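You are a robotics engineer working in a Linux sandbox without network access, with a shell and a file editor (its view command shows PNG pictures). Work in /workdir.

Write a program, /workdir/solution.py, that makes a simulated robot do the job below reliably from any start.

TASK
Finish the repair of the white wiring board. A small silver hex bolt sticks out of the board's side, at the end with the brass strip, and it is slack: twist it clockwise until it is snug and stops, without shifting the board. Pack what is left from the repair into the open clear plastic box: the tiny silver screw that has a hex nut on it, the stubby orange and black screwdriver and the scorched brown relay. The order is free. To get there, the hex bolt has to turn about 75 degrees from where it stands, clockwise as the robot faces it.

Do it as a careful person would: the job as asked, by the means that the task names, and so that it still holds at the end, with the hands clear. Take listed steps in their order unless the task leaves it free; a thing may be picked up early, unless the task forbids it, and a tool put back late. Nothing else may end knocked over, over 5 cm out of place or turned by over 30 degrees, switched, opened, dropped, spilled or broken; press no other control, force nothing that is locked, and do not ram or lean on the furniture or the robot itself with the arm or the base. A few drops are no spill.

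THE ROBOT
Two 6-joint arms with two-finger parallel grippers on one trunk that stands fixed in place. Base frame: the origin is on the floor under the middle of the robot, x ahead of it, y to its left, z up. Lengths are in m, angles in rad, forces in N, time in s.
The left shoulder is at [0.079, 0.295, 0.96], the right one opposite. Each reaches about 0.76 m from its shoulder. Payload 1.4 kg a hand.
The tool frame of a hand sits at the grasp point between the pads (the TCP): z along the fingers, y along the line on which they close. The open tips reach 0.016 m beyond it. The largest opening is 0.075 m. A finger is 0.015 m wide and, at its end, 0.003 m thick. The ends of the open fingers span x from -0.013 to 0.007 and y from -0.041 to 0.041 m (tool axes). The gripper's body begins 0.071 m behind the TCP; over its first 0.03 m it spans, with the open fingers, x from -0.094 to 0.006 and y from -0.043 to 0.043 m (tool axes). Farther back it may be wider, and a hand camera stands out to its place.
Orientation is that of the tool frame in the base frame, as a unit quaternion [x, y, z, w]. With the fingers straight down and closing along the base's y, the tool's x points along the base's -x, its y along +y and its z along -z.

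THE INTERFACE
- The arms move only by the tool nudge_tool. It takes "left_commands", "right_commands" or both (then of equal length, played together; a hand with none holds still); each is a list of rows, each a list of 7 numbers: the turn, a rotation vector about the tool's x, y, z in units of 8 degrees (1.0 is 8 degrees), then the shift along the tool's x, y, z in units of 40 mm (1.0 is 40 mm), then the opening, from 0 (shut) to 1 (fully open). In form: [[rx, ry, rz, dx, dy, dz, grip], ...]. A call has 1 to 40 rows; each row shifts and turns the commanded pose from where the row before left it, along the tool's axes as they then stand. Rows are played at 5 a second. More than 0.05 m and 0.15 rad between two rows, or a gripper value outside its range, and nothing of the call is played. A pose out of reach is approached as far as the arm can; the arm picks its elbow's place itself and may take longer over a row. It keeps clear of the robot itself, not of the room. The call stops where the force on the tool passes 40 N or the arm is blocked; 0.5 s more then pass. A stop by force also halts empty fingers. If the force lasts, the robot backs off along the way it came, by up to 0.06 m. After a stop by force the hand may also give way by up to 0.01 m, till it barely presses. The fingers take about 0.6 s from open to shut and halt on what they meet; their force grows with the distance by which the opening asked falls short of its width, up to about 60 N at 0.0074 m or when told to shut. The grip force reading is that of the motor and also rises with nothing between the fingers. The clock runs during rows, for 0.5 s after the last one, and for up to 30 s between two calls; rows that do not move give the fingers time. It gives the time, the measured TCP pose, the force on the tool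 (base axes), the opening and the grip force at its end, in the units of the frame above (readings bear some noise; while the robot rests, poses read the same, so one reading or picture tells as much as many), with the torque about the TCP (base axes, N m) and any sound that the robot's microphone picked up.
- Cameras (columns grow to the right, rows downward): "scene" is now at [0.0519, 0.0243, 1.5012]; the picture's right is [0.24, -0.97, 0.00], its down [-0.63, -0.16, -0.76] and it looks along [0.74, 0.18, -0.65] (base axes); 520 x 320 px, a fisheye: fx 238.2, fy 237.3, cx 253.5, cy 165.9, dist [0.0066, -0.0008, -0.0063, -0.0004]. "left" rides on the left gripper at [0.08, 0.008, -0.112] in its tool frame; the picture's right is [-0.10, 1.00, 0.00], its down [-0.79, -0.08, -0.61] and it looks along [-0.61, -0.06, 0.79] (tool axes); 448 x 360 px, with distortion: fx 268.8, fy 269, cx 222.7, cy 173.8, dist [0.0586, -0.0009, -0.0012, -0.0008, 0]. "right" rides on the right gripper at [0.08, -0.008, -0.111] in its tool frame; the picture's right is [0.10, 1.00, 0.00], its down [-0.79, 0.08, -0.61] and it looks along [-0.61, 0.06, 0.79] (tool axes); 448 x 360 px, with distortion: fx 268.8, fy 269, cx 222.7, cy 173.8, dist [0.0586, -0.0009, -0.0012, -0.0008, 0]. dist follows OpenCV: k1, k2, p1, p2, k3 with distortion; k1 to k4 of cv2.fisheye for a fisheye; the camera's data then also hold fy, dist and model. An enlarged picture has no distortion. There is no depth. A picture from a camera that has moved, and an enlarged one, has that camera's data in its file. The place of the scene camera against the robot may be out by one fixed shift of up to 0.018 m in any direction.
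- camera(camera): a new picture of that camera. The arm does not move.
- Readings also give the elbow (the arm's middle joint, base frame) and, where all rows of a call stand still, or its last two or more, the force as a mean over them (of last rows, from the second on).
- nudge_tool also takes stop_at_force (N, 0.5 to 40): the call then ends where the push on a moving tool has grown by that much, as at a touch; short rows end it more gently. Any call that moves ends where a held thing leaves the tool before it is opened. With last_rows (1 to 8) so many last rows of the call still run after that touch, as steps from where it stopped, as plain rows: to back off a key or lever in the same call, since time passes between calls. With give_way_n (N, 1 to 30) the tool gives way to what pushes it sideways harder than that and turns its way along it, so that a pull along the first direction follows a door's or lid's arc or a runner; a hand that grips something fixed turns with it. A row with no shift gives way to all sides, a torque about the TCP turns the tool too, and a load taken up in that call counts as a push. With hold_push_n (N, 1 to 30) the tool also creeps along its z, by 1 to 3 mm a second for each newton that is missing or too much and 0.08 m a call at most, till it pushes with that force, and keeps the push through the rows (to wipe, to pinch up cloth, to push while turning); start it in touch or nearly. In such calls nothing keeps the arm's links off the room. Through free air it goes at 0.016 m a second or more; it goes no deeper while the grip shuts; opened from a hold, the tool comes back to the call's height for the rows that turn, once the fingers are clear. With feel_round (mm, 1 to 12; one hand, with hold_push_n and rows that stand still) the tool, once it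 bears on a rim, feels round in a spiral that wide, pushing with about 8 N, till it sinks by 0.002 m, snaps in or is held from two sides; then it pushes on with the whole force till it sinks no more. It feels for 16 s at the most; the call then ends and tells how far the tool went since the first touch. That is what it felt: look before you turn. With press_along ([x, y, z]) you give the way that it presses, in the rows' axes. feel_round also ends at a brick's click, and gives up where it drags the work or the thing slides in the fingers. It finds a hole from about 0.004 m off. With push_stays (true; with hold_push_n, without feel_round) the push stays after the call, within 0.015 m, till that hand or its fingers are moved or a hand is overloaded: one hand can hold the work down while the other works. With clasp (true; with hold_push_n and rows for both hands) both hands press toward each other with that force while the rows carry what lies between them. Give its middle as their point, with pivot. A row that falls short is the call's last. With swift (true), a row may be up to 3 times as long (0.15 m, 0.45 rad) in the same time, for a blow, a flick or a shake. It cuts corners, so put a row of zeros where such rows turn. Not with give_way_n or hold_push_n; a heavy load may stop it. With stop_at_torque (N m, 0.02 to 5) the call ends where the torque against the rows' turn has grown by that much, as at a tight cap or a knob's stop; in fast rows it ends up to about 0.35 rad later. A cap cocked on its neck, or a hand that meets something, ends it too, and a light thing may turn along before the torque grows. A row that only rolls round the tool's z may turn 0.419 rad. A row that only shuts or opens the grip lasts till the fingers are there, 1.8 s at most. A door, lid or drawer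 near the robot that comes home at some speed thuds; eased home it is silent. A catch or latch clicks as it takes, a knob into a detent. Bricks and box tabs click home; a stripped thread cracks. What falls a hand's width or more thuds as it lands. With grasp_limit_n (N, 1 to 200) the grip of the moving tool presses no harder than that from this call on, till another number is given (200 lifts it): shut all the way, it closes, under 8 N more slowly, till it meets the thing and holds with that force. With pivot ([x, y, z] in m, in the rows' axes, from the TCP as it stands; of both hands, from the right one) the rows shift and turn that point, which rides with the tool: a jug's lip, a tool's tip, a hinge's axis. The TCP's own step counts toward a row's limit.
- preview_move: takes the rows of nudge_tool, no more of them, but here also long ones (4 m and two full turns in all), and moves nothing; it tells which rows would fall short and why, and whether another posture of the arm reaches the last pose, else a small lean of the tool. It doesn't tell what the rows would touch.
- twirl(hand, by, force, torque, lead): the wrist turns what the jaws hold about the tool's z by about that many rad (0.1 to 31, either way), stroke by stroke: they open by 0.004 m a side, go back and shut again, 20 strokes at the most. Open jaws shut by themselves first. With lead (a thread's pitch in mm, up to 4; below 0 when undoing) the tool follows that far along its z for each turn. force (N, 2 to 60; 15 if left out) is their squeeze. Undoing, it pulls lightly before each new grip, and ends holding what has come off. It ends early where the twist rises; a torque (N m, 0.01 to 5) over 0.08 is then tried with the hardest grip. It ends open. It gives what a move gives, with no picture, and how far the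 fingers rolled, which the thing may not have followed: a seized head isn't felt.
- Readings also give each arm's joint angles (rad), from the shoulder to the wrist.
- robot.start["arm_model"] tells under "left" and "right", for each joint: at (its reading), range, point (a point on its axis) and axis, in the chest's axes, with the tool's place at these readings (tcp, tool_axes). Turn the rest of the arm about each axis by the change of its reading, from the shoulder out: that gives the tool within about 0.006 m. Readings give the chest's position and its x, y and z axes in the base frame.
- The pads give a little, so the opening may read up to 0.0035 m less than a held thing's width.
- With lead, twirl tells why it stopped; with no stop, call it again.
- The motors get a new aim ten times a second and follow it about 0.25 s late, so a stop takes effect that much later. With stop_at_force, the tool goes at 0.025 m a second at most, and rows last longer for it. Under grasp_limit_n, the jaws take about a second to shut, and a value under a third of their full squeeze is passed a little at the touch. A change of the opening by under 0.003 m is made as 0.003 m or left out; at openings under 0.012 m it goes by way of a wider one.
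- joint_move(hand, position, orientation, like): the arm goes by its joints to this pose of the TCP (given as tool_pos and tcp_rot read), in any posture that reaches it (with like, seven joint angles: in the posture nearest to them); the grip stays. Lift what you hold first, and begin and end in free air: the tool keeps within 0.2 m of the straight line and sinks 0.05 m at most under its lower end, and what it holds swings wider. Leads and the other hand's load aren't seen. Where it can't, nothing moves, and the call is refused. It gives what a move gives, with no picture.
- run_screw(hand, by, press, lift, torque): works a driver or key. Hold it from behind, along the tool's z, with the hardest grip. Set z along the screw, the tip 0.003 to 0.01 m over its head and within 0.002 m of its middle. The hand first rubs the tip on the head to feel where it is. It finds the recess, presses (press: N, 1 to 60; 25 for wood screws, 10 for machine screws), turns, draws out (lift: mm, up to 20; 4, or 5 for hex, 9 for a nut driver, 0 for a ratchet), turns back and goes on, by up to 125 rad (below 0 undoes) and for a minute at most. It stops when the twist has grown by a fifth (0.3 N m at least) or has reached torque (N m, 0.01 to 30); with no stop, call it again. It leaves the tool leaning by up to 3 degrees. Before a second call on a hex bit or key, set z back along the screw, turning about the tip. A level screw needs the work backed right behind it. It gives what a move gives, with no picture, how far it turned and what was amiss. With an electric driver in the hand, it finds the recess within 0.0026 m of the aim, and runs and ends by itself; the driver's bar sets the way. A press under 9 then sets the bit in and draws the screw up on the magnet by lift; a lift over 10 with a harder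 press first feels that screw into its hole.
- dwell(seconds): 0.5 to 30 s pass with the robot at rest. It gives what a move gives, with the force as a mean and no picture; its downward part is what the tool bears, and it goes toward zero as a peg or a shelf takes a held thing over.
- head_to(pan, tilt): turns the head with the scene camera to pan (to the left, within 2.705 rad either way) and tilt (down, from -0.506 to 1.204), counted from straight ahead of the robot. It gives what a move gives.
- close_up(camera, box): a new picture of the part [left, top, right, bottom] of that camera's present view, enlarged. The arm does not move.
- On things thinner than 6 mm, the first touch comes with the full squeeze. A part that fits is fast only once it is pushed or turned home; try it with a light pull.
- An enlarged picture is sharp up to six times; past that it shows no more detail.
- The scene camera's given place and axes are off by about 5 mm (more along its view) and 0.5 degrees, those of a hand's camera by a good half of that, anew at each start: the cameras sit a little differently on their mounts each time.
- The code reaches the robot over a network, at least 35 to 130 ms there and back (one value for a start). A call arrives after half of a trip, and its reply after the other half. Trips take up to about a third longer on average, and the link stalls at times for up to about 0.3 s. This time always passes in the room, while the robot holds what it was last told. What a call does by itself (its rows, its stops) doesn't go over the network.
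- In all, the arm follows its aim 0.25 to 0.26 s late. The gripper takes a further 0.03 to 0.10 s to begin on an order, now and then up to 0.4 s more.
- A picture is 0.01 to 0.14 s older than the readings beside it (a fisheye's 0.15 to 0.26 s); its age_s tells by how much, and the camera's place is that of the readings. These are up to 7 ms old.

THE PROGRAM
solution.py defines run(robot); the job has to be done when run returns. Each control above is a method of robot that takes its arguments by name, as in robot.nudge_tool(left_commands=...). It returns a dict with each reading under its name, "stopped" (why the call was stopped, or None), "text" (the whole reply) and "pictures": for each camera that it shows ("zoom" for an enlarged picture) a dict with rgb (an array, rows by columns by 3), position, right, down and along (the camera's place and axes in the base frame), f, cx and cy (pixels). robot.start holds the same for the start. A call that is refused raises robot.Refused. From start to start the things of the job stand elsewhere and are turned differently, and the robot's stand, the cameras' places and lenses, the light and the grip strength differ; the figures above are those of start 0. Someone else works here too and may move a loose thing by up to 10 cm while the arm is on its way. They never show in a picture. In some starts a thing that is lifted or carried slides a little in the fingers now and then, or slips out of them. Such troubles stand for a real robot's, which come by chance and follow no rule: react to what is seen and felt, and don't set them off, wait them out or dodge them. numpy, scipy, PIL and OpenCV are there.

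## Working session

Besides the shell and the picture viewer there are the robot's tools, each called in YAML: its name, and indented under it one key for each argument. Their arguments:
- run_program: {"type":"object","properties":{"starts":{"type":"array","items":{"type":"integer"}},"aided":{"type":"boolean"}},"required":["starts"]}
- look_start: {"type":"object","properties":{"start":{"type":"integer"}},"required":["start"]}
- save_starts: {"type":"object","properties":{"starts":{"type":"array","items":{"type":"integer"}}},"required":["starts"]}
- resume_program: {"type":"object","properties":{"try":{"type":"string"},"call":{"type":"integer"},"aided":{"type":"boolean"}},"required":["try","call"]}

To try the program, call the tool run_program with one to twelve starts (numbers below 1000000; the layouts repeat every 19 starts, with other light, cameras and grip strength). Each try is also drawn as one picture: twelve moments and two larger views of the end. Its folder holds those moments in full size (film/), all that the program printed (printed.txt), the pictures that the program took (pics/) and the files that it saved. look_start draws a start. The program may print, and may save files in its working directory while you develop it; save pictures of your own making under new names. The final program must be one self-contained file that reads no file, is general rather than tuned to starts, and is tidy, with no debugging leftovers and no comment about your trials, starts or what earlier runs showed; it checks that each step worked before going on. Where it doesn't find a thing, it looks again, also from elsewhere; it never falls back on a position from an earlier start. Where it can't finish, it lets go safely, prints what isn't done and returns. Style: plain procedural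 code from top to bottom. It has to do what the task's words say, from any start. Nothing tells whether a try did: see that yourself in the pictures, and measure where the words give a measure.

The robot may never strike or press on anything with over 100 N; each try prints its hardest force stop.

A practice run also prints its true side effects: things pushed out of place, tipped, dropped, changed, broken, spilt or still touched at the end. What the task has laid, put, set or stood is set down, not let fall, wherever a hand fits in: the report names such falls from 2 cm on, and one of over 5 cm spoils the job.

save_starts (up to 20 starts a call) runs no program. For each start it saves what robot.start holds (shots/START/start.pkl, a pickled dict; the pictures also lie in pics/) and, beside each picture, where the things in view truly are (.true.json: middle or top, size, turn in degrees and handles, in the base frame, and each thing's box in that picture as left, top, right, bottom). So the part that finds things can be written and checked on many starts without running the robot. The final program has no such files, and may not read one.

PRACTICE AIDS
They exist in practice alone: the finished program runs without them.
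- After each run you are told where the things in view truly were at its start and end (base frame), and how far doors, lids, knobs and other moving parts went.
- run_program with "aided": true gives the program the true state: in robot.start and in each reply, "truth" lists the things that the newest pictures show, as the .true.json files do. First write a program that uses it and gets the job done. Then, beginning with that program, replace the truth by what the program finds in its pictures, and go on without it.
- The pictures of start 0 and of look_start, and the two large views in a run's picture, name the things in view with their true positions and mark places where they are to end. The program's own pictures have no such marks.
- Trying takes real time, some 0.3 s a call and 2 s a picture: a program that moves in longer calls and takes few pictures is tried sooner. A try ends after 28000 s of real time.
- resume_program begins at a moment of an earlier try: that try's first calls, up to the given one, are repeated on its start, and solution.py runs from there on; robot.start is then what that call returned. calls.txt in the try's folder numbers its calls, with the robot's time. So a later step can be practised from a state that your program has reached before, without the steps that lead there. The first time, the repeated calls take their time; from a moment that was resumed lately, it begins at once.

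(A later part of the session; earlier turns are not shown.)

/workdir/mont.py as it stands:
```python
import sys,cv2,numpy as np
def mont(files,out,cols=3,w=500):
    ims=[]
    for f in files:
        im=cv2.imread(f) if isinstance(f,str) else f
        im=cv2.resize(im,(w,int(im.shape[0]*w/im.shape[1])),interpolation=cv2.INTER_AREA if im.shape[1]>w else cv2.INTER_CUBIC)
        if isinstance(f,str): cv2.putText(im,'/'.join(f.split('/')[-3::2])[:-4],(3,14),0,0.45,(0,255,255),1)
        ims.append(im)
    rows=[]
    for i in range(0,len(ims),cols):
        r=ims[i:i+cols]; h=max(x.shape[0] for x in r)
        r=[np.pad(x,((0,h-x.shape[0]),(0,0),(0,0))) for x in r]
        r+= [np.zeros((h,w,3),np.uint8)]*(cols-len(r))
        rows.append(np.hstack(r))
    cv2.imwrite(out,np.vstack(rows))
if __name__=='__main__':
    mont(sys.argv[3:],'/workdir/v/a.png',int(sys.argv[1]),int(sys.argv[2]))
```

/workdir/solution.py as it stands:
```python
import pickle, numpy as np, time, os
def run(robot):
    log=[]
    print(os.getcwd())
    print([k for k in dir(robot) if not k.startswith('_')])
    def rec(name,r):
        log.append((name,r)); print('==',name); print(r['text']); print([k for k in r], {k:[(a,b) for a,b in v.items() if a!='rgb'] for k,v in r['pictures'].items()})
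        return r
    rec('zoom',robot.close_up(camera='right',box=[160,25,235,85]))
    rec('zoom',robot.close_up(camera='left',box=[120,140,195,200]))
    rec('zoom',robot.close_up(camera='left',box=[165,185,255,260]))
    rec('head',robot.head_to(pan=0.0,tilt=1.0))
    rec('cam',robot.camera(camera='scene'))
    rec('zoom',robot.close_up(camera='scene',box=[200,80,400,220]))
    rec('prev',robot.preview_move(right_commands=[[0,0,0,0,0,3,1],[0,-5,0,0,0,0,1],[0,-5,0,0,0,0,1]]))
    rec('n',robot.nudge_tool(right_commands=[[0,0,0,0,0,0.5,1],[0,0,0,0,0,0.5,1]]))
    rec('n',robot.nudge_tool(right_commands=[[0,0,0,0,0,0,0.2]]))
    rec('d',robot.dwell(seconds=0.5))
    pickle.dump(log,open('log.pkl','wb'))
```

View /workdir/v/a.png

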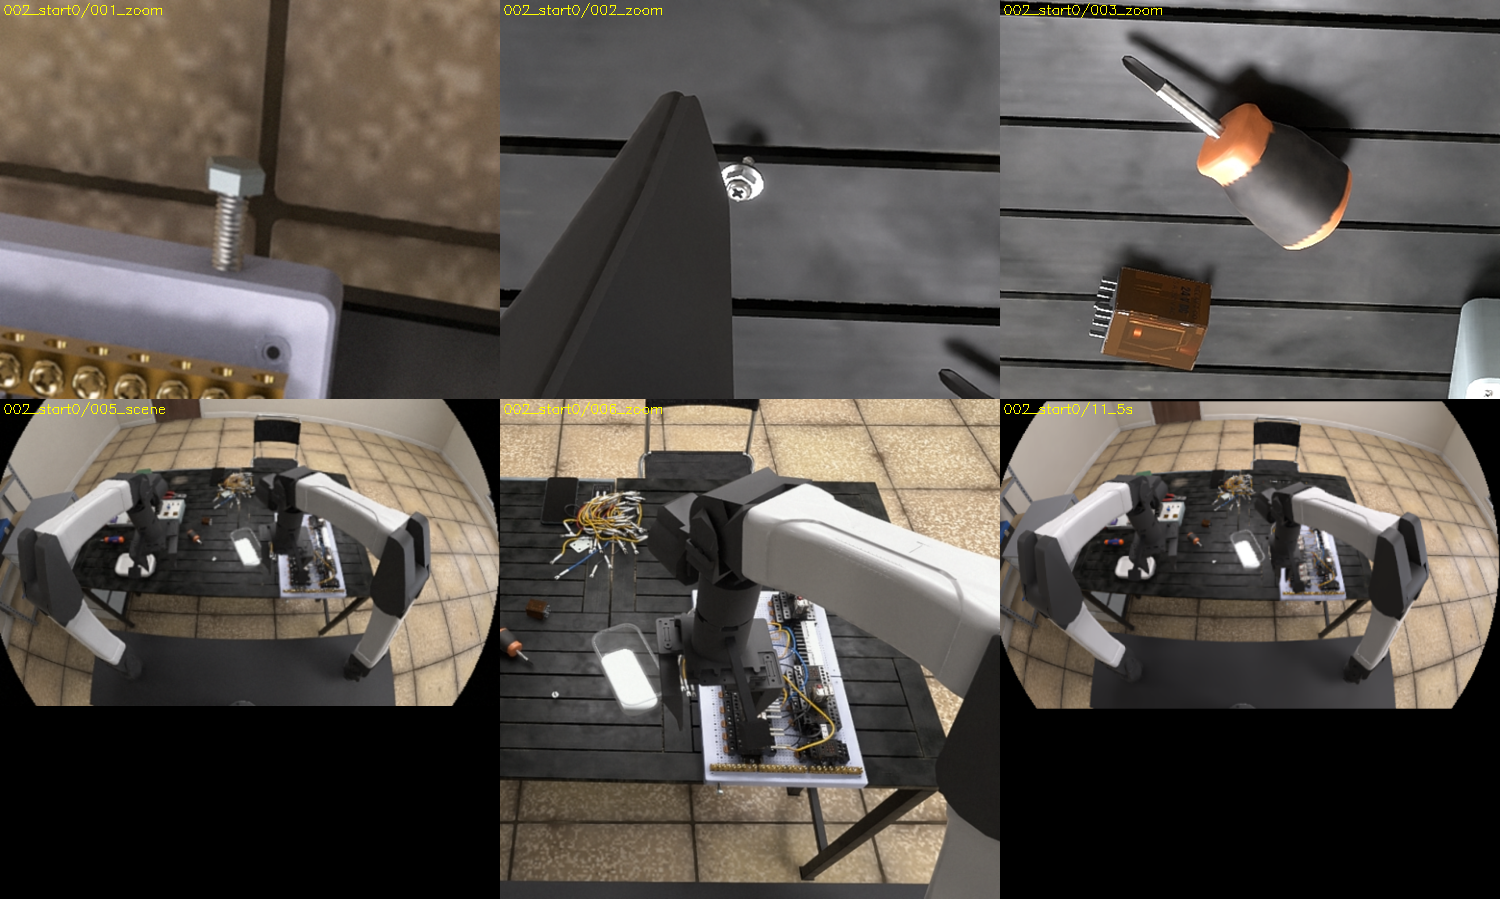

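View /workdir/runs/002_start0/film.png

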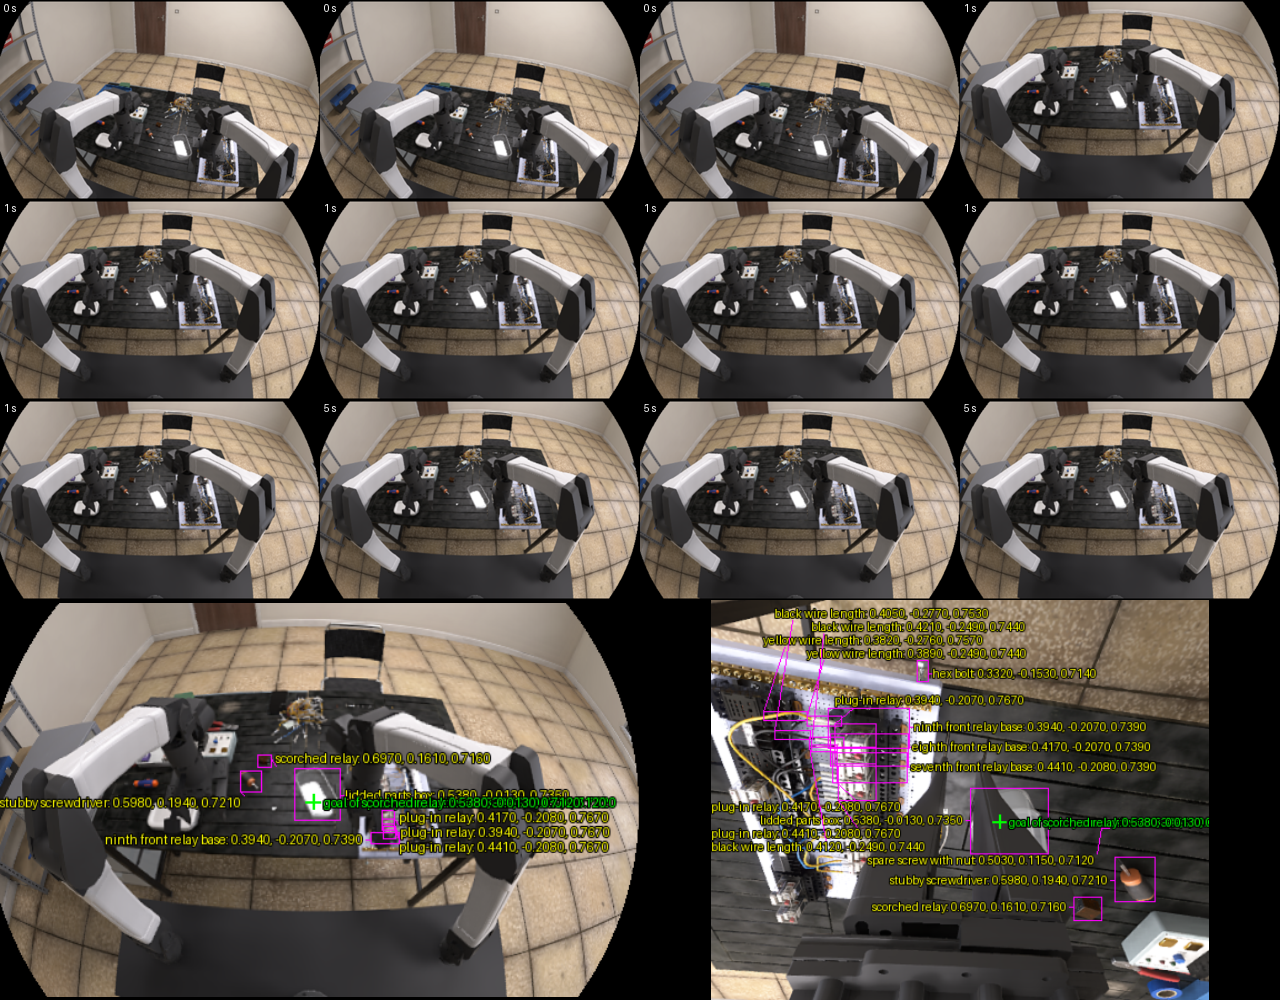

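```bash
cd /workdir
cat > kin.py <<'E'
import numpy as np
from scipy.spatial.transform import Rotation as Ro
def fk(m,q,chest=np.array([0,0,0.96]),full=False):
    R=np.eye(3);t=np.zeros(3);pts=[];axs=[]
    for a,p,q0,qi in zip(m['axis'],m['point'],m['at'],q):
        a=np.array(a,float);p=np.array(p)
        pts.append(R@p+t+chest);axs.append(R@a)
        if not a.any(): continue
        Q=Ro.from_rotvec(a/np.linalg.norm(a)*(qi-q0)).as_matrix()
        t=R@(p-Q@p)+t;R=R@Q
    P=R@np.array(m['tcp'])+t+chest; A=R@np.array(m['tool_axes']).T
    return (P,A,np.array(pts),np.array(axs)) if full else (P,A)
def ik(m,P,A,q,n=60):
    q=np.array(q,float);lo,hi=np.array(m['range']).T
    for i in range(n):
        p,a,pts,axs=fk(m,q,full=True)
        e=np.r_[P-p,0.2*Ro.from_matrix(A@a.T).as_rotvec()]
        if np.linalg.norm(e)<2e-4: break
        J=np.vstack([np.cross(axs,p-pts).T,0.2*axs.T])
        d=J.T@np.linalg.solve(J@J.T+1e-4*np.eye(6),e)
        q=np.clip(q+d*min(1,0.4/np.abs(d).max()),lo,hi)
    return q,np.linalg.norm(e)
E
cat > /tmp/t3.py <<'E'
import sys;sys.path.insert(0,'/workdir')
from kin import *
import pickle,json
np.set_printoptions(precision=2,suppress=True,linewidth=200)
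for s in [0,1,6,3,14,11,16]:
    d=pickle.load(open(f'shots/{s}/start.pkl','rb'))
    b=[t for c in ['scene','left','right'] for t in json.load(open(f'shots/{s}/pics/000_{c}.true.json'))['things'] if t['name']=='hex bolt'][0]
    u=-np.array(b['axis']);u/=np.linalg.norm(u);H=np.array(b['centre'])-u*0.007
    print(s,H,u)
    for h in ['left','right']:
        m=d['arm_model'][h]
        for tilt in [0,20,40,60,75,90]:
            t=np.radians(tilt);z=u*np.cos(t)+np.array([0,0,-np.sin(t)]);y=np.cross([0,0,1],u);x=np.cross(y,z)
            A0=np.c_[x,y,z];row=''
            for r in range(-90,91,15):
                A=Ro.from_rotvec(u*np.radians(r)).as_matrix()@A0
                q,e=ik(m,H,A,m['at'],40)
                row+='#' if e<1e-3 else '.'
                if r==0:q0=q;W=fk(m,q,full=True)[2][4]
            print('  ',h,tilt,row,q0,W)
E
python3 /tmp/t3.py
python3 - <<'E'
import pickle,numpy as np,cv2
log=pickle.load(open('/workdir/runs/002_start0/log.pkl','rb'))
p=log[4][1]['pictures']['scene']
def ray(p,uv):
    K=np.array([[p['f'],0,p['cx']],[0,p['fy'],p['cy']],[0,0,1]])
    n=cv2.fisheye.undistortPoints(np.array([[uv]],float),K,p['dist'])[0,0]
    return n[0]*p['right']+n[1]*p['down']+p['along']
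for uv in [(100*1.04,236*1.04),(250*1.04,238*1.04),(385*1.04,234*1.04)]:
    r=ray(p,uv)
    print([np.round(p['position']+r*(z-p['position'][2])/r[2],3) for z in (0.87,0.895)])
print(log[0][1]['truth'])
E
```

```text
0 [ 0.33 -0.15  0.71] [ 1.   -0.02 -0.  ]
   left 0 ...########## [ 1.35  1.47  0.    1.49 -1.39  2.91 -0.  ] [ 0.14 -0.08  0.76]
   left 20 ..#######.... [ 1.3   1.16  0.    1.54 -0.22  2.69  0.86] [ 0.17 -0.11  0.87]
   left 40 ..######..... [1.22 1.1  0.   1.4  0.24 2.37 1.02] [ 0.22 -0.12  0.92]
   left 60 .######...... [1.12 1.15 0.   1.15 0.59 2.03 1.04] [ 0.27 -0.13  0.95]
   left 75 .######...... [1.04 1.28 0.   0.83 0.89 1.79 1.01] [ 0.32 -0.14  0.96]
   left 90 .#####....... [0.97 1.66 0.   0.07 1.39 1.57 0.95] [ 0.36 -0.14  0.95]
   right 0 ............. [ 1.03  1.4   0.    3.05 -1.54  2.64  0.  ] [ 0.09 -0.25  0.88]
   right 20 .####........ [ 0.88  1.13  0.    2.8  -1.54  2.4   0.41] [ 0.14 -0.2   0.86]
   right 40 .#######..... [ 0.73  0.7   0.    2.74 -1.02  2.12  0.54] [ 0.19 -0.18  0.91]
   right 60 .##########.. [ 0.59  0.54  0.    2.53 -0.37  1.86  0.55] [ 0.25 -0.17  0.95]
   right 75 ..##########. [0.51 0.59 0.   2.3  0.03 1.7  0.51] [ 0.31 -0.16  0.96]
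   right 90 ...#########. [0.44 0.72 0.   2.04 0.39 1.57 0.46] [ 0.37 -0.15  0.95]
1 [ 0.3  -0.17  0.71] [ 1.   -0.07 -0.  ]
   left 0 ..########### [ 1.41  1.47  0.    1.47 -1.37  2.91 -0.  ] [ 0.12 -0.08  0.76]
   left 20 ..#######.... [ 1.36  1.17  0.    1.52 -0.19  2.7   0.87] [ 0.15 -0.12  0.87]
   left 40 ..######..... [1.27 1.11 0.   1.37 0.26 2.37 1.03] [ 0.19 -0.13  0.92]
   left 60 .######...... [1.17 1.16 0.   1.12 0.61 2.03 1.04] [ 0.25 -0.15  0.95]
   left 75 .######...... [1.1  1.3  0.   0.79 0.91 1.79 1.01] [ 0.29 -0.16  0.96]
   left 90 ######....... [1.03 1.68 0.   0.04 1.41 1.57 0.96] [ 0.33 -0.16  0.95]
   right 0 ............. [ 1.16  1.47  0.    3.03 -1.54  2.82  0.01] [ 0.08 -0.25  0.88]
   right 20 .#####....... [ 0.96  1.17  0.    2.88 -1.54  2.51  0.52] [ 0.12 -0.21  0.86]
   right 40 .#######..... [ 0.77  0.7   0.    2.84 -1.07  2.18  0.62] [ 0.17 -0.19  0.91]
   right 60 .#########... [ 0.6   0.49  0.    2.64 -0.42  1.89  0.6 ] [ 0.23 -0.18  0.95]
   right 75 ..##########. [ 0.5   0.53  0.    2.43 -0.04  1.71  0.55] [ 0.29 -0.18  0.96]
   right 90 ..##########. [0.42 0.65 0.   2.18 0.3  1.57 0.49] [ 0.34 -0.17  0.95]
6 [ 0.35 -0.21  0.71] [ 1.    0.04 -0.  ]
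   left 0 ##########... [ 1.34  1.65  0.    0.97 -1.04  2.95  0.  ] [ 0.16 -0.15  0.76]
   left 20 #######...... [1.3  1.41 0.   0.93 0.23 2.72 0.96] [ 0.19 -0.18  0.87]
   left 40 .######...... [1.22 1.44 0.   0.66 0.7  2.39 1.11] [ 0.24 -0.19  0.92]
   left 60 .#####....... [1.13 1.69 0.   0.03 1.18 2.05 1.11] [ 0.29 -0.18  0.95]
   left 75 ######....... [1.06 1.44 0.   0.51 1.02 1.8  1.08] [ 0.32 -0.16  0.96]
   left 90 #####........ [1.   1.48 0.   0.43 1.16 1.57 1.05] [ 0.35 -0.15  0.96]
   right 0 ............. [ 0.6   1.66  0.    3.05 -1.54  2.11 -0.06] [ 0.09 -0.28  0.88]
   right 20 ............. [ 0.52  1.19  0.    3.05 -1.54  2.02  0.18] [ 0.12 -0.26  0.89]
   right 40 .#######..... [ 0.42  0.76  0.    2.83 -1.29  1.86  0.25] [ 0.2  -0.24  0.9 ]
   right 60 .###########. [ 0.34  0.53  0.    2.59 -0.48  1.72  0.26] [ 0.27 -0.23  0.94]
   right 75 .###########. [ 0.3   0.58  0.    2.33 -0.01  1.64  0.25] [ 0.33 -0.22  0.96]
   right 90 ..##########. [0.27 0.72 0.   2.04 0.39 1.57 0.23] [ 0.39 -0.21  0.95]
3 [0.39 0.09 0.71] [ 0.76  0.65 -0.  ]
   left 0 ............. [0.99 1.54 0.   1.09 1.54 3.05 2.06] [ 0.31 -0.08  0.78]
   left 20 ..#######.... [0.93 1.05 0.   1.72 0.56 2.79 1.78] [ 0.29 -0.02  0.88]
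   left 40 ...######.... [0.82 0.88 0.   1.86 0.36 2.44 1.51] [0.31 0.02 0.93]
   left 60 ...######.... [0.68 0.81 0.   1.85 0.38 2.09 1.36] [0.35 0.06 0.95]
   left 75 ...######.... [0.57 0.82 0.   1.79 0.46 1.82 1.27] [0.39 0.09 0.96]
   left 90 ..######..... [0.47 0.89 0.   1.67 0.58 1.57 1.18] [0.43 0.12 0.95]
   right 0 ............. [ 0.93  1.36  0.    2.1  -1.54  1.8   0.  ] [ 0.21 -0.09  0.76]
   right 20 .#########... [ 0.92  1.08  0.    2.11 -1.26  1.77  0.07] [ 0.24 -0.06  0.84]
   right 40 ############. [ 0.9   0.92  0.    1.94 -0.58  1.72  0.12] [ 0.28 -0.02  0.9 ]
   right 60 ############# [0.87 0.97 0.   1.55 0.1  1.65 0.15] [0.33 0.03 0.94]
   right 75 ....######### [0.86 1.16 0.   1.09 0.63 1.61 0.15] [0.38 0.07 0.96]
   right 90 ............. [0.85 1.48 0.   0.43 1.2  1.57 0.14] [0.41 0.1  0.96]
14 [0.32 0.17 0.71] [ 0.62  0.79 -0.  ]
   left 0 ............. [1.   1.41 0.   1.55 1.54 2.85 2.06] [ 0.27 -0.02  0.77]
   left 20 ........##... [0.93 0.99 0.   2.   0.78 2.71 2.06] [0.26 0.03 0.87]
   left 40 ...#######... [0.79 0.72 0.   2.24 0.33 2.43 1.76] [0.27 0.09 0.93]
   left 60 ....######... [0.6  0.59 0.   2.31 0.19 2.09 1.49] [0.29 0.14 0.95]
   left 75 ...#######... [0.45 0.58 0.   2.29 0.21 1.83 1.34] [0.32 0.18 0.96]
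   left 90 ...#######... [0.3  0.64 0.   2.21 0.29 1.57 1.21] [0.35 0.21 0.95]
   right 0 ............. [ 1.13  1.38  0.    1.91 -1.54  1.8  -0.  ] [ 0.19 -0.03  0.76]
   right 20 ###########.. [ 1.12  1.11  0.    1.96 -1.14  1.77  0.07] [0.21 0.   0.84]
   right 40 ############# [ 1.1   0.98  0.    1.77 -0.47  1.72  0.13] [0.24 0.05 0.9 ]
   right 60 #.########### [1.08 1.08 0.   1.33 0.22 1.66 0.15] [0.28 0.11 0.94]
   right 75 .....######## [1.06 1.36 0.   0.69 0.84 1.61 0.15] [0.31 0.16 0.96]
   right 90 ............. [1.05 1.68 0.   0.03 1.38 1.57 0.15] [0.32 0.16 0.96]
11 [ 0.58 -0.33  0.71] [ 0.68  0.74 -0.  ]
   left 0 ............. [ 1.08  1.68  0.    0.54 -0.29  3.11  0.42] [ 0.3  -0.15  0.83]
   left 20 ............. [1.03 1.54 0.   0.46 0.95 2.69 1.54] [ 0.33 -0.16  0.92]
   left 40 ............. [0.99 1.51 0.   0.43 1.05 2.37 1.63] [ 0.35 -0.14  0.94]
   left 60 ............. [0.93 1.48 0.   0.43 1.05 2.06 1.64] [ 0.38 -0.13  0.96]
   left 75 ............. [0.88 1.49 0.   0.43 0.99 1.83 1.68] [ 0.4  -0.11  0.95]
   left 90 ............. [0.83 1.62 0.   0.19 0.97 1.59 1.7 ] [ 0.42 -0.09  0.95]
   right 0 .....######## [-0.36  1.44  0.    1.61 -1.47  0.38  0.  ] [ 0.4  -0.43  0.76]
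   right 20 ..#########.. [-0.31  1.13  0.    1.69 -0.53  0.55 -0.63] [ 0.44 -0.42  0.86]
   right 40 ..#######.... [-0.23  1.05  0.    1.52  0.04  0.84 -0.85] [ 0.48 -0.4   0.92]
   right 60 .#######..... [-0.13  1.11  0.    1.23  0.48  1.15 -0.89] [ 0.53 -0.36  0.95]
   right 75 .######...... [-0.06  1.28  0.    0.85  0.85  1.37 -0.87] [ 0.57 -0.33  0.96]
   right 90 ######....... [ 0.    1.68  0.    0.03  1.41  1.57 -0.83] [ 0.59 -0.3   0.96]
16 [ 0.63 -0.24  0.71] [ 0.76  0.65 -0.  ]
   left 0 ............. [ 0.97  1.94  0.    0.03 -0.14  3.08  0.3 ] [ 0.35 -0.12  0.82]
   left 20 ............. [0.92 1.57 0.   0.61 0.07 2.72 0.82] [ 0.37 -0.11  0.87]
   left 40 ............. [0.87 1.5  0.   0.49 0.81 2.4  1.35] [ 0.4  -0.11  0.93]
   left 60 ............. [0.81 1.49 0.   0.43 0.95 2.07 1.41] [ 0.43 -0.09  0.95]
   left 75 ............. [0.75 1.48 0.   0.43 1.   1.82 1.42] [ 0.45 -0.06  0.96]
   left 90 ............. [0.7  1.49 0.   0.43 1.02 1.58 1.42] [ 0.47 -0.04  0.95]
   right 0 ...########## [-0.11  1.45  0.    1.55 -1.43  0.76 -0.  ] [ 0.43 -0.34  0.76]
   right 20 .############ [-0.07  1.19  0.    1.62 -0.77  0.85 -0.32] [ 0.46 -0.33  0.85]
   right 40 .########.... [-0.01  1.12  0.    1.4  -0.11  1.04 -0.51] [ 0.51 -0.3   0.91]
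   right 60 #######...... [ 0.06  1.28  0.    0.89  0.54  1.26 -0.58] [ 0.57 -0.27  0.95]
   right 75 ######....... [ 0.1   1.68  0.    0.03  1.19  1.42 -0.59] [ 0.59 -0.25  0.96]
   right 90 ####......... [ 0.14  1.68  0.    0.03  1.36  1.57 -0.57] [ 0.59 -0.22  0.96]
[array([0.149, 0.432, 0.87 ]), array([0.145, 0.414, 0.895])]
[array([ 0.175, -0.017,  0.87 ]), array([ 0.169, -0.016,  0.895])]
[array([ 0.156, -0.424,  0.87 ]), array([ 0.151, -0.407,  0.895])]
[{'name': 'hex bolt', 'centre': [0.332, -0.153, 0.714], 'moves': 'turns', 'axis': [-1.0, 0.02, 0.0], 'pivot': [0.342, -0.153, 0.714], 'now': 75.0, 'shut_open': [0.0, 1800.0]}, {'name': 'spare screw with nut', 'centre': [0.503, 0.115, 0.712], 'size': [0.01, 0.01, 0.014], 'yaw': 46.0, 'tilt': 1, 'foot_top_z': [0.705, 0.719]}, {'name': 'lidded parts box', 'centre': [0.538, -0.013, 0.735], 'size': [0.162, 0.09, 0.061], 'yaw': -157.0, 'tilt': 0, 'foot_top_z': [0.705, 0.766]}, {'name': 'stubby screwdriver', 'centre': [0.598, 0.194, 0.721], 'size': [0.095, 0.036, 0.033], 'yaw': -131.0, 'tilt': 0, 'foot_top_z': [0.705, 0.738], 'handles': [[0.615, 0.214, 0.721]]}, {'name': 'scorched relay', 'centre': [0.697, 0.161, 0.716], 'size': [0.022, 0.028, 0.042], 'yaw': 68.0, 'tilt': 90, 'foot_top_z': [0.705, 0.726]}, {'name': 'plug-in relay', 'centre': [0.394, -0.207, 0.767], 'size': [0.022, 0.028, 0.042], 'yaw': 179.0, 'tilt': 0, 'foot_top_z': [0.746, 0.788]}, {'name': 'plug-in relay', 'centre': [0.417, -0.208, 0.767], 'size': [0.022, 0.028, 0.042], 'yaw': 179.0, 'tilt': 0, 'foot_top_z': [0.746, 0.788]}, {'name': 'plug-in relay', 'centre': [0.441, -0.208, 0.767], 'size': [0.022, 0.028, 0.042], 'yaw': 179.0, 'tilt': 0, 'foot_top_z': [0.746, 0.788]}, {'name': 'ninth front relay base', 'centre': [0.394, -0.207, 0.739], 'moves': 'slides',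 'axis': [-1.0, 0.02, 0.0], 'now': 0.0, 'shut_open': [0.0, 0.0]}, {'name': 'eighth front relay base', 'centre': [0.417, -0.207, 0.739], 'moves': 'slides', 'axis': [-1.0, 0.02, 0.0], 'now': 0.0, 'shut_open': [0.0, 0.0]}, {'name': 'yellow wire length', 'centre': [0.389, -0.249, 0.744], 'moves': 'turns', 'axis': [0.68, -0.73, 0.0], 'pivot': [0.387, -0.264, 0.746], 'now': -0.0, 'shut_open': [0.0, 110.0]}, {'name': 'seventh front relay base', 'centre': [0.441, -0.208, 0.739], 'moves': 'slides', 'axis': [-1.0, 0.02, 0.0], 'now': 0.0, 'shut_open': [0.0, 0.0]}, {'name': 'yellow wire length', 'centre': [0.382, -0.276, 0.757], 'moves': 'turns', 'axis': [0.97, 0.25, 0.0], 'pivot': [0.384, -0.293, 0.765], 'now': 0.0, 'shut_open': [0.0, 110.0]}, {'name': 'black wire length', 'centre': [0.412, -0.249, 0.744], 'moves': 'turns', 'axis': [0.94, -0.34, 0.0], 'pivot': [0.411, -0.265, 0.745], 'now': -0.1, 'shut_open': [0.0, 110.0]}, {'name': 'black wire length', 'centre': [0.421, -0.249, 0.744], 'moves': 'turns', 'axis': [0.85, 0.53, 0.0], 'pivot': [0.422, -0.265, 0.744], 'now': -0.0, 'shut_open': [0.0, 110.0]}, {'name': 'black wire length', 'centre': [0.405, -0.277, 0.753], 'moves': 'turns', 'axis': [1.0, -0.07, 0.0], 'pivot': [0.4, -0.29, 0.759], 'now': -0.0, 'shut_open': [0.0, 110.0]}]
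```

```bash
cd /workdir; cat > lib0.py <<'E'
import pickle, numpy as np, time, os
from scipy.spatial.transform import Rotation as Ro
np.set_printoptions(precision=4,suppress=True,linewidth=200)
S={'log':[]}
def pose(h): return np.array(S['r'][h+'_tool_pos']),Ro.from_quat(S['r'][h+'_tcp_rot']).as_matrix()
def keep(r,name=''):
    if 'left_tool_pos' in r: S['r']=r
    S['log'].append((name,r,{k:v for k,v in S['r'].items() if k not in('pictures','text','truth')})); return r
def rows_to(P0,A0,P,A,g,step=0.04,turn=0.12):
    w=Ro.from_matrix(A0.T@A).as_rotvec()
    n=int(max(1,np.ceil(np.linalg.norm(P-P0)/step),np.ceil(np.linalg.norm(w)/turn)))
    return [[*(w/n/np.radians(8)).tolist(),*((A0@Ro.from_rotvec(w*i/n).as_matrix()).T@(P-P0)/n/0.04).tolist(),g] for i in range(n)]
def go(h,P,A,g,n=1,**kw):
    for i in range(n):
        r=keep(S['robot'].nudge_tool(**{h+'_commands':rows_to(*pose(h),np.array(P),A,g)},**kw),'go')
        p,a=pose(h)
        print('go',h,'err',(p-P)*1000,np.degrees(Ro.from_matrix(a@A.T).as_rotvec()).round(1),r[h+'_force'],r['stopped'] or '',[k for k in r if 'short' in k])
    return r
def frame(yaw,tilt):
    u=np.array([np.cos(yaw),np.sin(yaw),0]);z=u*np.cos(tilt)+np.array([0,0,-np.sin(tilt)]);y=np.cross([0,0,1],u)
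    return np.c_[np.cross(y,z),y,z]
import cv2
def proj(p,X):
    X=np.atleast_2d(X)-p['position'];c=np.c_[X@p['right'],X@p['down'],X@p['along']]
    K=np.array([[p['f'],0,p['cx']],[0,p.get('fy',p['f']),p['cy']],[0,0,1.]])
    if p.get('model')=='fisheye': return cv2.fisheye.projectPoints(c[None],np.zeros(3),np.zeros(3),K,np.array(p['dist']))[0][0]
    return cv2.projectPoints(c,np.zeros(3),np.zeros(3),K,np.array(p.get('dist',np.zeros(5))))[0][:,0]
def ray(p,uv):
    uv=np.array(uv,float).reshape(-1,1,2)
    K=np.array([[p['f'],0,p['cx']],[0,p.get('fy',p['f']),p['cy']],[0,0,1.]])
    n=(cv2.fisheye.undistortPoints(uv,K,np.array(p['dist'])) if p.get('model')=='fisheye' else cv2.undistortPoints(uv,K,np.array(p.get('dist',np.zeros(5)))))[:,0]
    return n[:,:1]*p['right']+n[:,1:]*p['down']+p['along']
def cam(c,name=''): return keep(S['robot'].camera(camera=c),name)['pictures'][c]
def zoom(c,uv,w,name=''):
    W,H=(520,320) if c=='scene' else (448,360)
    h=w if c=='scene' else w*0.8
    x=np.clip(uv[0]-w/2,0,W-w);y=np.clip(uv[1]-h/2,0,H-h)
    return keep(S['robot'].close_up(camera=c,box=[int(x),int(y),int(x+w),int(y+h)]),name)['pictures']['zoom']
def truth(n):
    for _,r,_ in S['log'][::-1]:
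        for t in r.get('truth',[]):
            if t['name']==n: return t
def run(robot):
    S['robot']=robot;keep(robot.start,'start')
    try: main(robot)
    finally: pickle.dump(S['log'],open('log.pkl','wb'))
E
cat > e1.py <<'E'
def main(robot):
    p0,_=pose('left')
    for d in [[0.025,0,0]]*6+[[-0.025,0,0]]*6+[[0,0.025,0]]*5+[[0,-0.025,0]]*5+[[0,0,0.025]]*5+[[0,0,-0.025]]*5:
        r=keep(robot.nudge_tool(left_commands=[[0,0,0,*d,1]]))
        print(d,(pose('left')[0]-p0)*1000,r['left_force'])
    b=truth('hex bolt');u=-np.array(b['axis']);yaw=np.arctan2(u[1],u[0]);H=np.array(b['centre'])-u*0.007
    keep(robot.head_to(pan=0.0,tilt=1.0))
    # side view of fingers
    P=np.array([0.42,0.0,1.05]);c=np.array([0.06,0,1.5]);y=(P-c)/np.linalg.norm(P-c);z=np.array([0,1.,0]);
    go('left',[0.3,0.4,1.0],frame(0.3,np.pi/2),1)
    go('right',[0.4,-0.03,1.0],frame(1.2,np.pi/2*0.9),0.0)
    p=cam('scene');zoom('scene',proj(p,pose('right')[0]+[0,0,0.03])[0],90)
    go('right',[0.4,-0.03,1.0],frame(1.2,np.pi/2*0.9),1.0)
    go('right',H+[0,0,0.15],frame(yaw,1.2),0.3,2)
    for tilt in [35,40,45,50,55,60]:
        A=frame(yaw,np.radians(tilt));out=[]
        for sg in (-1,1):
            rows=rows_to(*pose('right'),H,A,0.3,step=0.05,turn=0.15);n0=len(rows)
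            rows+=[[*(A.T@u*sg*10/8).tolist(),0,0,0,0.3]]*9
            out.append((n0,robot.preview_move(right_commands=rows)['text'][:170]))
        print(tilt,out)
    A=frame(yaw,np.radians(50))
    go('right',H-A[:,2]*0.05,A,0.3,2)
    p=cam('right');zoom('right',proj(p,H)[0],150);zoom('right',proj(p,pose('right')[0])[0],75)
    p=cam('scene');zoom('scene',proj(p,H)[0],90)
E
cat lib0.py e1.py > solution.py
```

```text
(no output)
```

run_program:
  starts: [0]
  aided: true

```text
start 0: the program ran to its end; ended at 37 s after 59 calls; force stops 0; side effects: none; picture: runs/003_start0/film.png
truly, at the start (base frame, m): hex bolt middle [0.332, -0.153, 0.714], turned to 75.0 degrees (shut 0.0, open 1800.0); spare screw with nut middle [0.503, 0.115, 0.712], turned 46.0 degrees; lidded parts box middle [0.538, -0.013, 0.735], turned -157.0 degrees; stubby screwdriver middle [0.598, 0.194, 0.721], turned -131.0 degrees; scorched relay middle [0.697, 0.161, 0.716], turned 68.0 degrees; plug-in relay middle [0.394, -0.207, 0.767], turned 179.0 degrees; plug-in relay middle [0.417, -0.208, 0.767], turned 179.0 degrees; plug-in relay middle [0.441, -0.208, 0.767], turned 179.0 degrees; ninth front relay base middle [0.394, -0.207, 0.739], slid to 0.0 (shut 0.0, open 0.0); eighth front relay base middle [0.417, -0.207, 0.739], slid to 0.0 (shut 0.0, open 0.0); yellow wire length middle [0.389, -0.249, 0.744], turned to -0.0 degrees (shut 0.0, open 110.0); seventh front relay base middle [0.441, -0.208, 0.739], slid to 0.0 (shut 0.0, open 0.0); yellow wire length middle [0.382, -0.276, 0.757], turned to 0.0 degrees (shut 0.0, open 110.0); black wire length middle [0.412, -0.249, 0.744], turned to -0.1 degrees (shut 0.0, open 110.0); black wire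 length middle [0.421, -0.249, 0.744], turned to -0.0 degrees (shut 0.0, open 110.0); black wire length middle [0.405, -0.277, 0.753], turned to -0.0 degrees (shut 0.0, open 110.0)
truly, at the end (base frame, m): hex bolt middle [0.332, -0.153, 0.714], turned to 75.0 degrees (shut 0.0, open 1800.0); spare screw with nut middle [0.503, 0.115, 0.712], turned 46.0 degrees; lidded parts box middle [0.538, -0.013, 0.735], turned -157.0 degrees; stubby screwdriver middle [0.598, 0.194, 0.721], turned -131.0 degrees; scorched relay middle [0.697, 0.161, 0.716], turned 68.0 degrees; plug-in relay middle [0.394, -0.207, 0.767], turned 179.0 degrees; ninth front relay base middle [0.394, -0.207, 0.739], slid to 0.0 (shut 0.0, open 0.0); plug-in relay middle [0.417, -0.208, 0.767], turned 179.0 degrees; yellow wire length middle [0.389, -0.249, 0.744], turned to -0.0 degrees (shut 0.0, open 110.0); eighth front relay base middle [0.417, -0.207, 0.739], slid to 0.0 (shut 0.0, open 0.0); plug-in relay middle [0.441, -0.208, 0.767], turned 179.0 degrees; yellow wire length middle [0.382, -0.276, 0.757], turned to 0.0 degrees (shut 0.0, open 110.0); black wire length middle [0.412, -0.249, 0.744], turned to -0.1 degrees (shut 0.0, open 110.0); black wire length middle [0.398, -0.26, 0.734], turned to 0.0 degrees (shut 0.0, open 110.0); seventh front relay base middle [0.441, -0.208, 0.739], slid to 0.0 (shut 0.0, open 0.0); black wire length middle [0.421, -0.249, 0.744], turned to -0.0 degrees (shut 0.0, open 110.0)
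truly, parts that move: hex bolt turns from 0 (shut) to 1800 (open) degrees: 75 at the start, 75 to 75 on the way, 75 at the end; ninth front relay base slides from 0 (shut) to 0 (open) mm: 0 at the start, 0 to 0 on the way, 0 at the end; eighth front relay base slides from 0 (shut) to 0 (open) mm: 0 at the start, 0 to 0 on the way, 0 at the end; yellow wire length turns from 0 (shut) to 110 (open) degrees: -0 at the start, -0 to -0 on the way, -0 at the end; seventh front relay base slides from 0 (shut) to 0 (open) mm: 0 at the start, 0 to 0 on the way, 0 at the end; yellow wire length turns from 0 (shut) to 110 (open) degrees: 0 at the start, 0 to 0 on the way, 0 at the end; black wire length turns from 0 (shut) to 110 (open) degrees: -0.1 at the start, -0.1 to -0.1 on the way, -0.1 at the end; black wire length turns from 0 (shut) to 110 (open) degrees: -0 at the start, -0 to -0 on the way, -0 at the end
2 -2.8] [-4.9, -5.1, -4.4]  []
go right err [-18.2  -11.04   5.  ] [-2.2  3.4  1.3] [4.4, 3.5, 0.3]  []
go right err [ 0.9  -1.54  3.9 ] [ 0.1 -0.9 -0.6] [0.4, 0.4, 2.9]  []
35 [(4, "right hand would fall short: row 4, 5 (row 4: the arm would meet the robot's body; short by 0.005 m and 0.017 rad; no clear posture reaches the last pose from here; it do"), (4, "right hand would fall short: row 4, 5, 6, 7, 8, 9, 10, 11, 12, 13 (row 4: the arm would meet the robot's body; short by 0.005 m and 0.017 rad; no clear posture reaches th")]
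40 [(4, 'right hand would fall short: row 13 (row 13: joint 4 at its end (1 is at the shoulder); short by 0.002 m and 0.07 rad; no clear posture reaches the last pose from here; i'), (4, "right hand would fall short: row 6, 7, 8, 9, 10, 11, 12, 13 (row 6: the arm would meet the robot's body; short by 0.0 m and 0.175 rad; no clear posture reaches the last p")]
45 [(4, 'right hand would fall short: row 13 (row 13: joint 4 at its end (1 is at the shoulder); short by 0.002 m and 0.105 rad; no clear posture reaches the last pose from here; '), (4, "right hand would fall short: row 7, 8, 9, 10, 11, 12, 13 (row 7: the arm would meet the robot's body; short by 0.0 m and 0.122 rad; no clear posture reaches the last pose")]
50 [(4, 'right hand would fall short: row 13 (row 13: joint 4 at its end (1 is at the shoulder); short by 0.001 m and 0.157 rad; no clear posture reaches the last pose from here; '), (4, "right hand would fall short: row 8, 9, 10, 11, 12, 13 (row 8: the arm would meet the robot's body; short by 0.0 m and 0.105 rad; no clear posture reaches the last pose fr")]
55 [(4, 'right hand would fall short: row 13 (row 13: joint 4 at its end (1 is at the shoulder); short by 0.002 m and 0.192 rad; no clear posture reaches the last pose from here; '), (4, 'right hand would fall short: row 10, 11, 12, 13 (row 10: joint 4 at its end (1 is at the shoulder); short by 0.002 m and 0.157 rad; no clear posture reaches the last pose')]
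60 [(4, 'right hand would fall short: row 12, 13 (row 12: joint 4 at its end (1 is at the shoulder); short by 0.001 m and 0.07 rad; no clear posture reaches the last pose from her'), (4, 'right hand would fall short: row 11, 12, 13 (row 11: joint 4 at its end (1 is at the shoulder); short by 0.003 m and 0.122 rad; no clear posture reaches the last pose fro')]
go right err [18.333   0.0173 58.1978] [ 0.7  9.1 -0.5] [0.8, -0.6, 2.0]  []
go right err [18.333   0.0173 58.1978] [ 0.8  9.1 -0.4] [1.5, -0.9, 1.3]  []
```

```bash
cd /workdir; head -38 runs/003_start0/printed.txt | cut -c1-120; python3 - <<'E'
import pickle
log=pickle.load(open('/workdir/runs/003_start0/log.pkl','rb'))
for n,r,s in log:
    if n=='go': print([ (k,v) for k,v in r.items() if k not in log[0][1] and k!='truth'], [l for l in r['text'].split('\n') if ':' not in l])
E
python3 mont.py 3 500 $(ls runs/003_start0/pics/*.png | tail -7)
```

```text
[0.025, 0, 0] [-0.1 -0.1  0. ] [1.2, -0.4, 0.8]
[0.025, 0, 0] [-1.3  0.1 -0.9] [3.5, -0.6, 1.4]
[0.025, 0, 0] [-1.8 -0.2 -1.2] [4.1, -0.8, 1.2]
[0.025, 0, 0] [-3.1  0.5 -1.5] [3.3, -0.6, 1.5]
[0.025, 0, 0] [-4.3  0.6 -2. ] [3.2, 0.8, 0.6]
[0.025, 0, 0] [-5.5  0.6 -1.7] [5.0, -0.5, 1.1]
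[-0.025, 0, 0] [-5.6  0.6 -1.7] [0.6, 0.3, 0.6]
[-0.025, 0, 0] [-5.6  0.8 -1.8] [0.2, 0.3, -0.7]
[-0.025, 0, 0] [-5.4  1.1 -1.7] [-2.1, 0.8, -1.0]
[-0.025, 0, 0] [-5.   0.7 -1.3] [-2.6, 0.6, -1.4]
[-0.025, 0, 0] [-3.7  0.5 -0.7] [-2.6, 1.6, -1.0]
[-0.025, 0, 0] [-2.1  0.2 -0.1] [-3.7, 0.9, -2.0]
[0, 0.025, 0] [-2.2  1.  -0.1] [-3.1, 0.6, -0.9]
[0, 0.025, 0] [-2.   1.3 -0.1] [-2.1, 0.0, -0.5]
[0, 0.025, 0] [-1.9  2.  -0.1] [-1.7, 0.3, -0.4]
[0, 0.025, 0] [-1.7  3.7 -0.1] [-1.2, -0.4, -0.5]
[0, 0.025, 0] [-1.7  4.   0. ] [-0.8, 0.1, 0.2]
[0, -0.025, 0] [-1.5  3.8 -0.2] [-1.4, 0.1, -0.3]
[0, -0.025, 0] [-1.7  3.6  0. ] [0.9, -1.3, -0.1]
[0, -0.025, 0] [-1.8  3.  -0.1] [-0.7, 0.2, -0.4]
[0, -0.025, 0] [-1.8  2.3  0.1] [-2.1, 0.8, 0.6]
[0, -0.025, 0] [-1.6  1.3  0.1] [-4.1, 1.6, -1.5]
[0, 0, 0.025] [-1.5  1.2  0.1] [-2.6, 1.6, -1.5]
[0, 0, 0.025] [-1.2  1.2  0. ] [-3.0, 1.8, -1.3]
[0, 0, 0.025] [-0.3  1.4  0.1] [-0.6, 0.9, 0.4]
[0, 0, 0.025] [ 0.6  0.9 -0.6] [-0.8, 0.4, 0.8]
[0, 0, 0.025] [ 0.6  0.4 -1.7] [-0.9, 1.4, 1.1]
[0, 0, -0.025] [ 0.6  0.6 -1.7] [-0.5, 0.4, 1.2]
[0, 0, -0.025] [ 0.7  1.1 -1.3] [1.0, -0.1, 1.9]
[0, 0, -0.025] [ 0.2  1.  -1.3] [-2.1, 0.3, -0.6]
[0, 0, -0.025] [-0.6  1.3 -1.1] [-1.7, 1.0, -0.4]
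[0, 0, -0.025] [-1.   1.1 -0.5] [-2.6, 1.4, -1.4]
go left err [ 0.4 -1.4 -0.7] [ 0.2 -0.1  0.4] [-5.1, -3.7, -3.8]  []
go right err [ 5.5  1.7 -1. ] [ 1.9 -2.4 -3.8] [0.4, -1.3, -1.0]  []
go right err [ 4.8  2.5 -1.2] [ 2.1 -2.2 -2.8] [-4.9, -5.1, -4.4]  []
go right err [-18.2  -11.04   5.  ] [-2.2  3.4  1.3] [4.4, 3.5, 0.3]  []
go right err [ 0.9  -1.54  3.9 ] [ 0.1 -0.9 -0.6] [0.4, 0.4, 2.9]  []
35 [(4, "right hand would fall short: row 4, 5 (row 4: the arm would meet the robot's body; short by 0.005 m and 0.017 r
[("left joints allow a turn about the tool's z of", [2.094, -2.269])] []
[('right hand out of reach, approached as far as the arm can', 'row 11 (row 11: joint 4 at its end (1 is at the shoulder); short by 0.007 m and 0.052 rad)'), ("right joints allow a turn about the tool's z of", [0.175, -1.571])] []
[('right hand out of reach, approached as far as the arm can', 'row 1 (row 1: joint 4 at its end (1 is at the shoulder); short by 0.005 m and 0.07 rad)'), ("right joints allow a turn about the tool's z of", [0.175, -1.571])] []
[("right joints allow a turn about the tool's z of", [1.571, -2.793])] []
[("right joints allow a turn about the tool's z of", [1.571, -2.793])] []
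[('right hand out of reach, approached as far as the arm can', "row 3 (row 3: the arm would meet the robot's body; short by 0.029 m and 0.07 rad)"), ("right joints allow a turn about the tool's z of", [1.396, -2.793])] []
[('right hand out of reach, approached as far as the arm can', "row 1 (row 1: the arm would meet the robot's body; short by 0.03 m and 0.087 rad)"), ("right joints allow a turn about the tool's z of", [1.396, -2.793])] []
```

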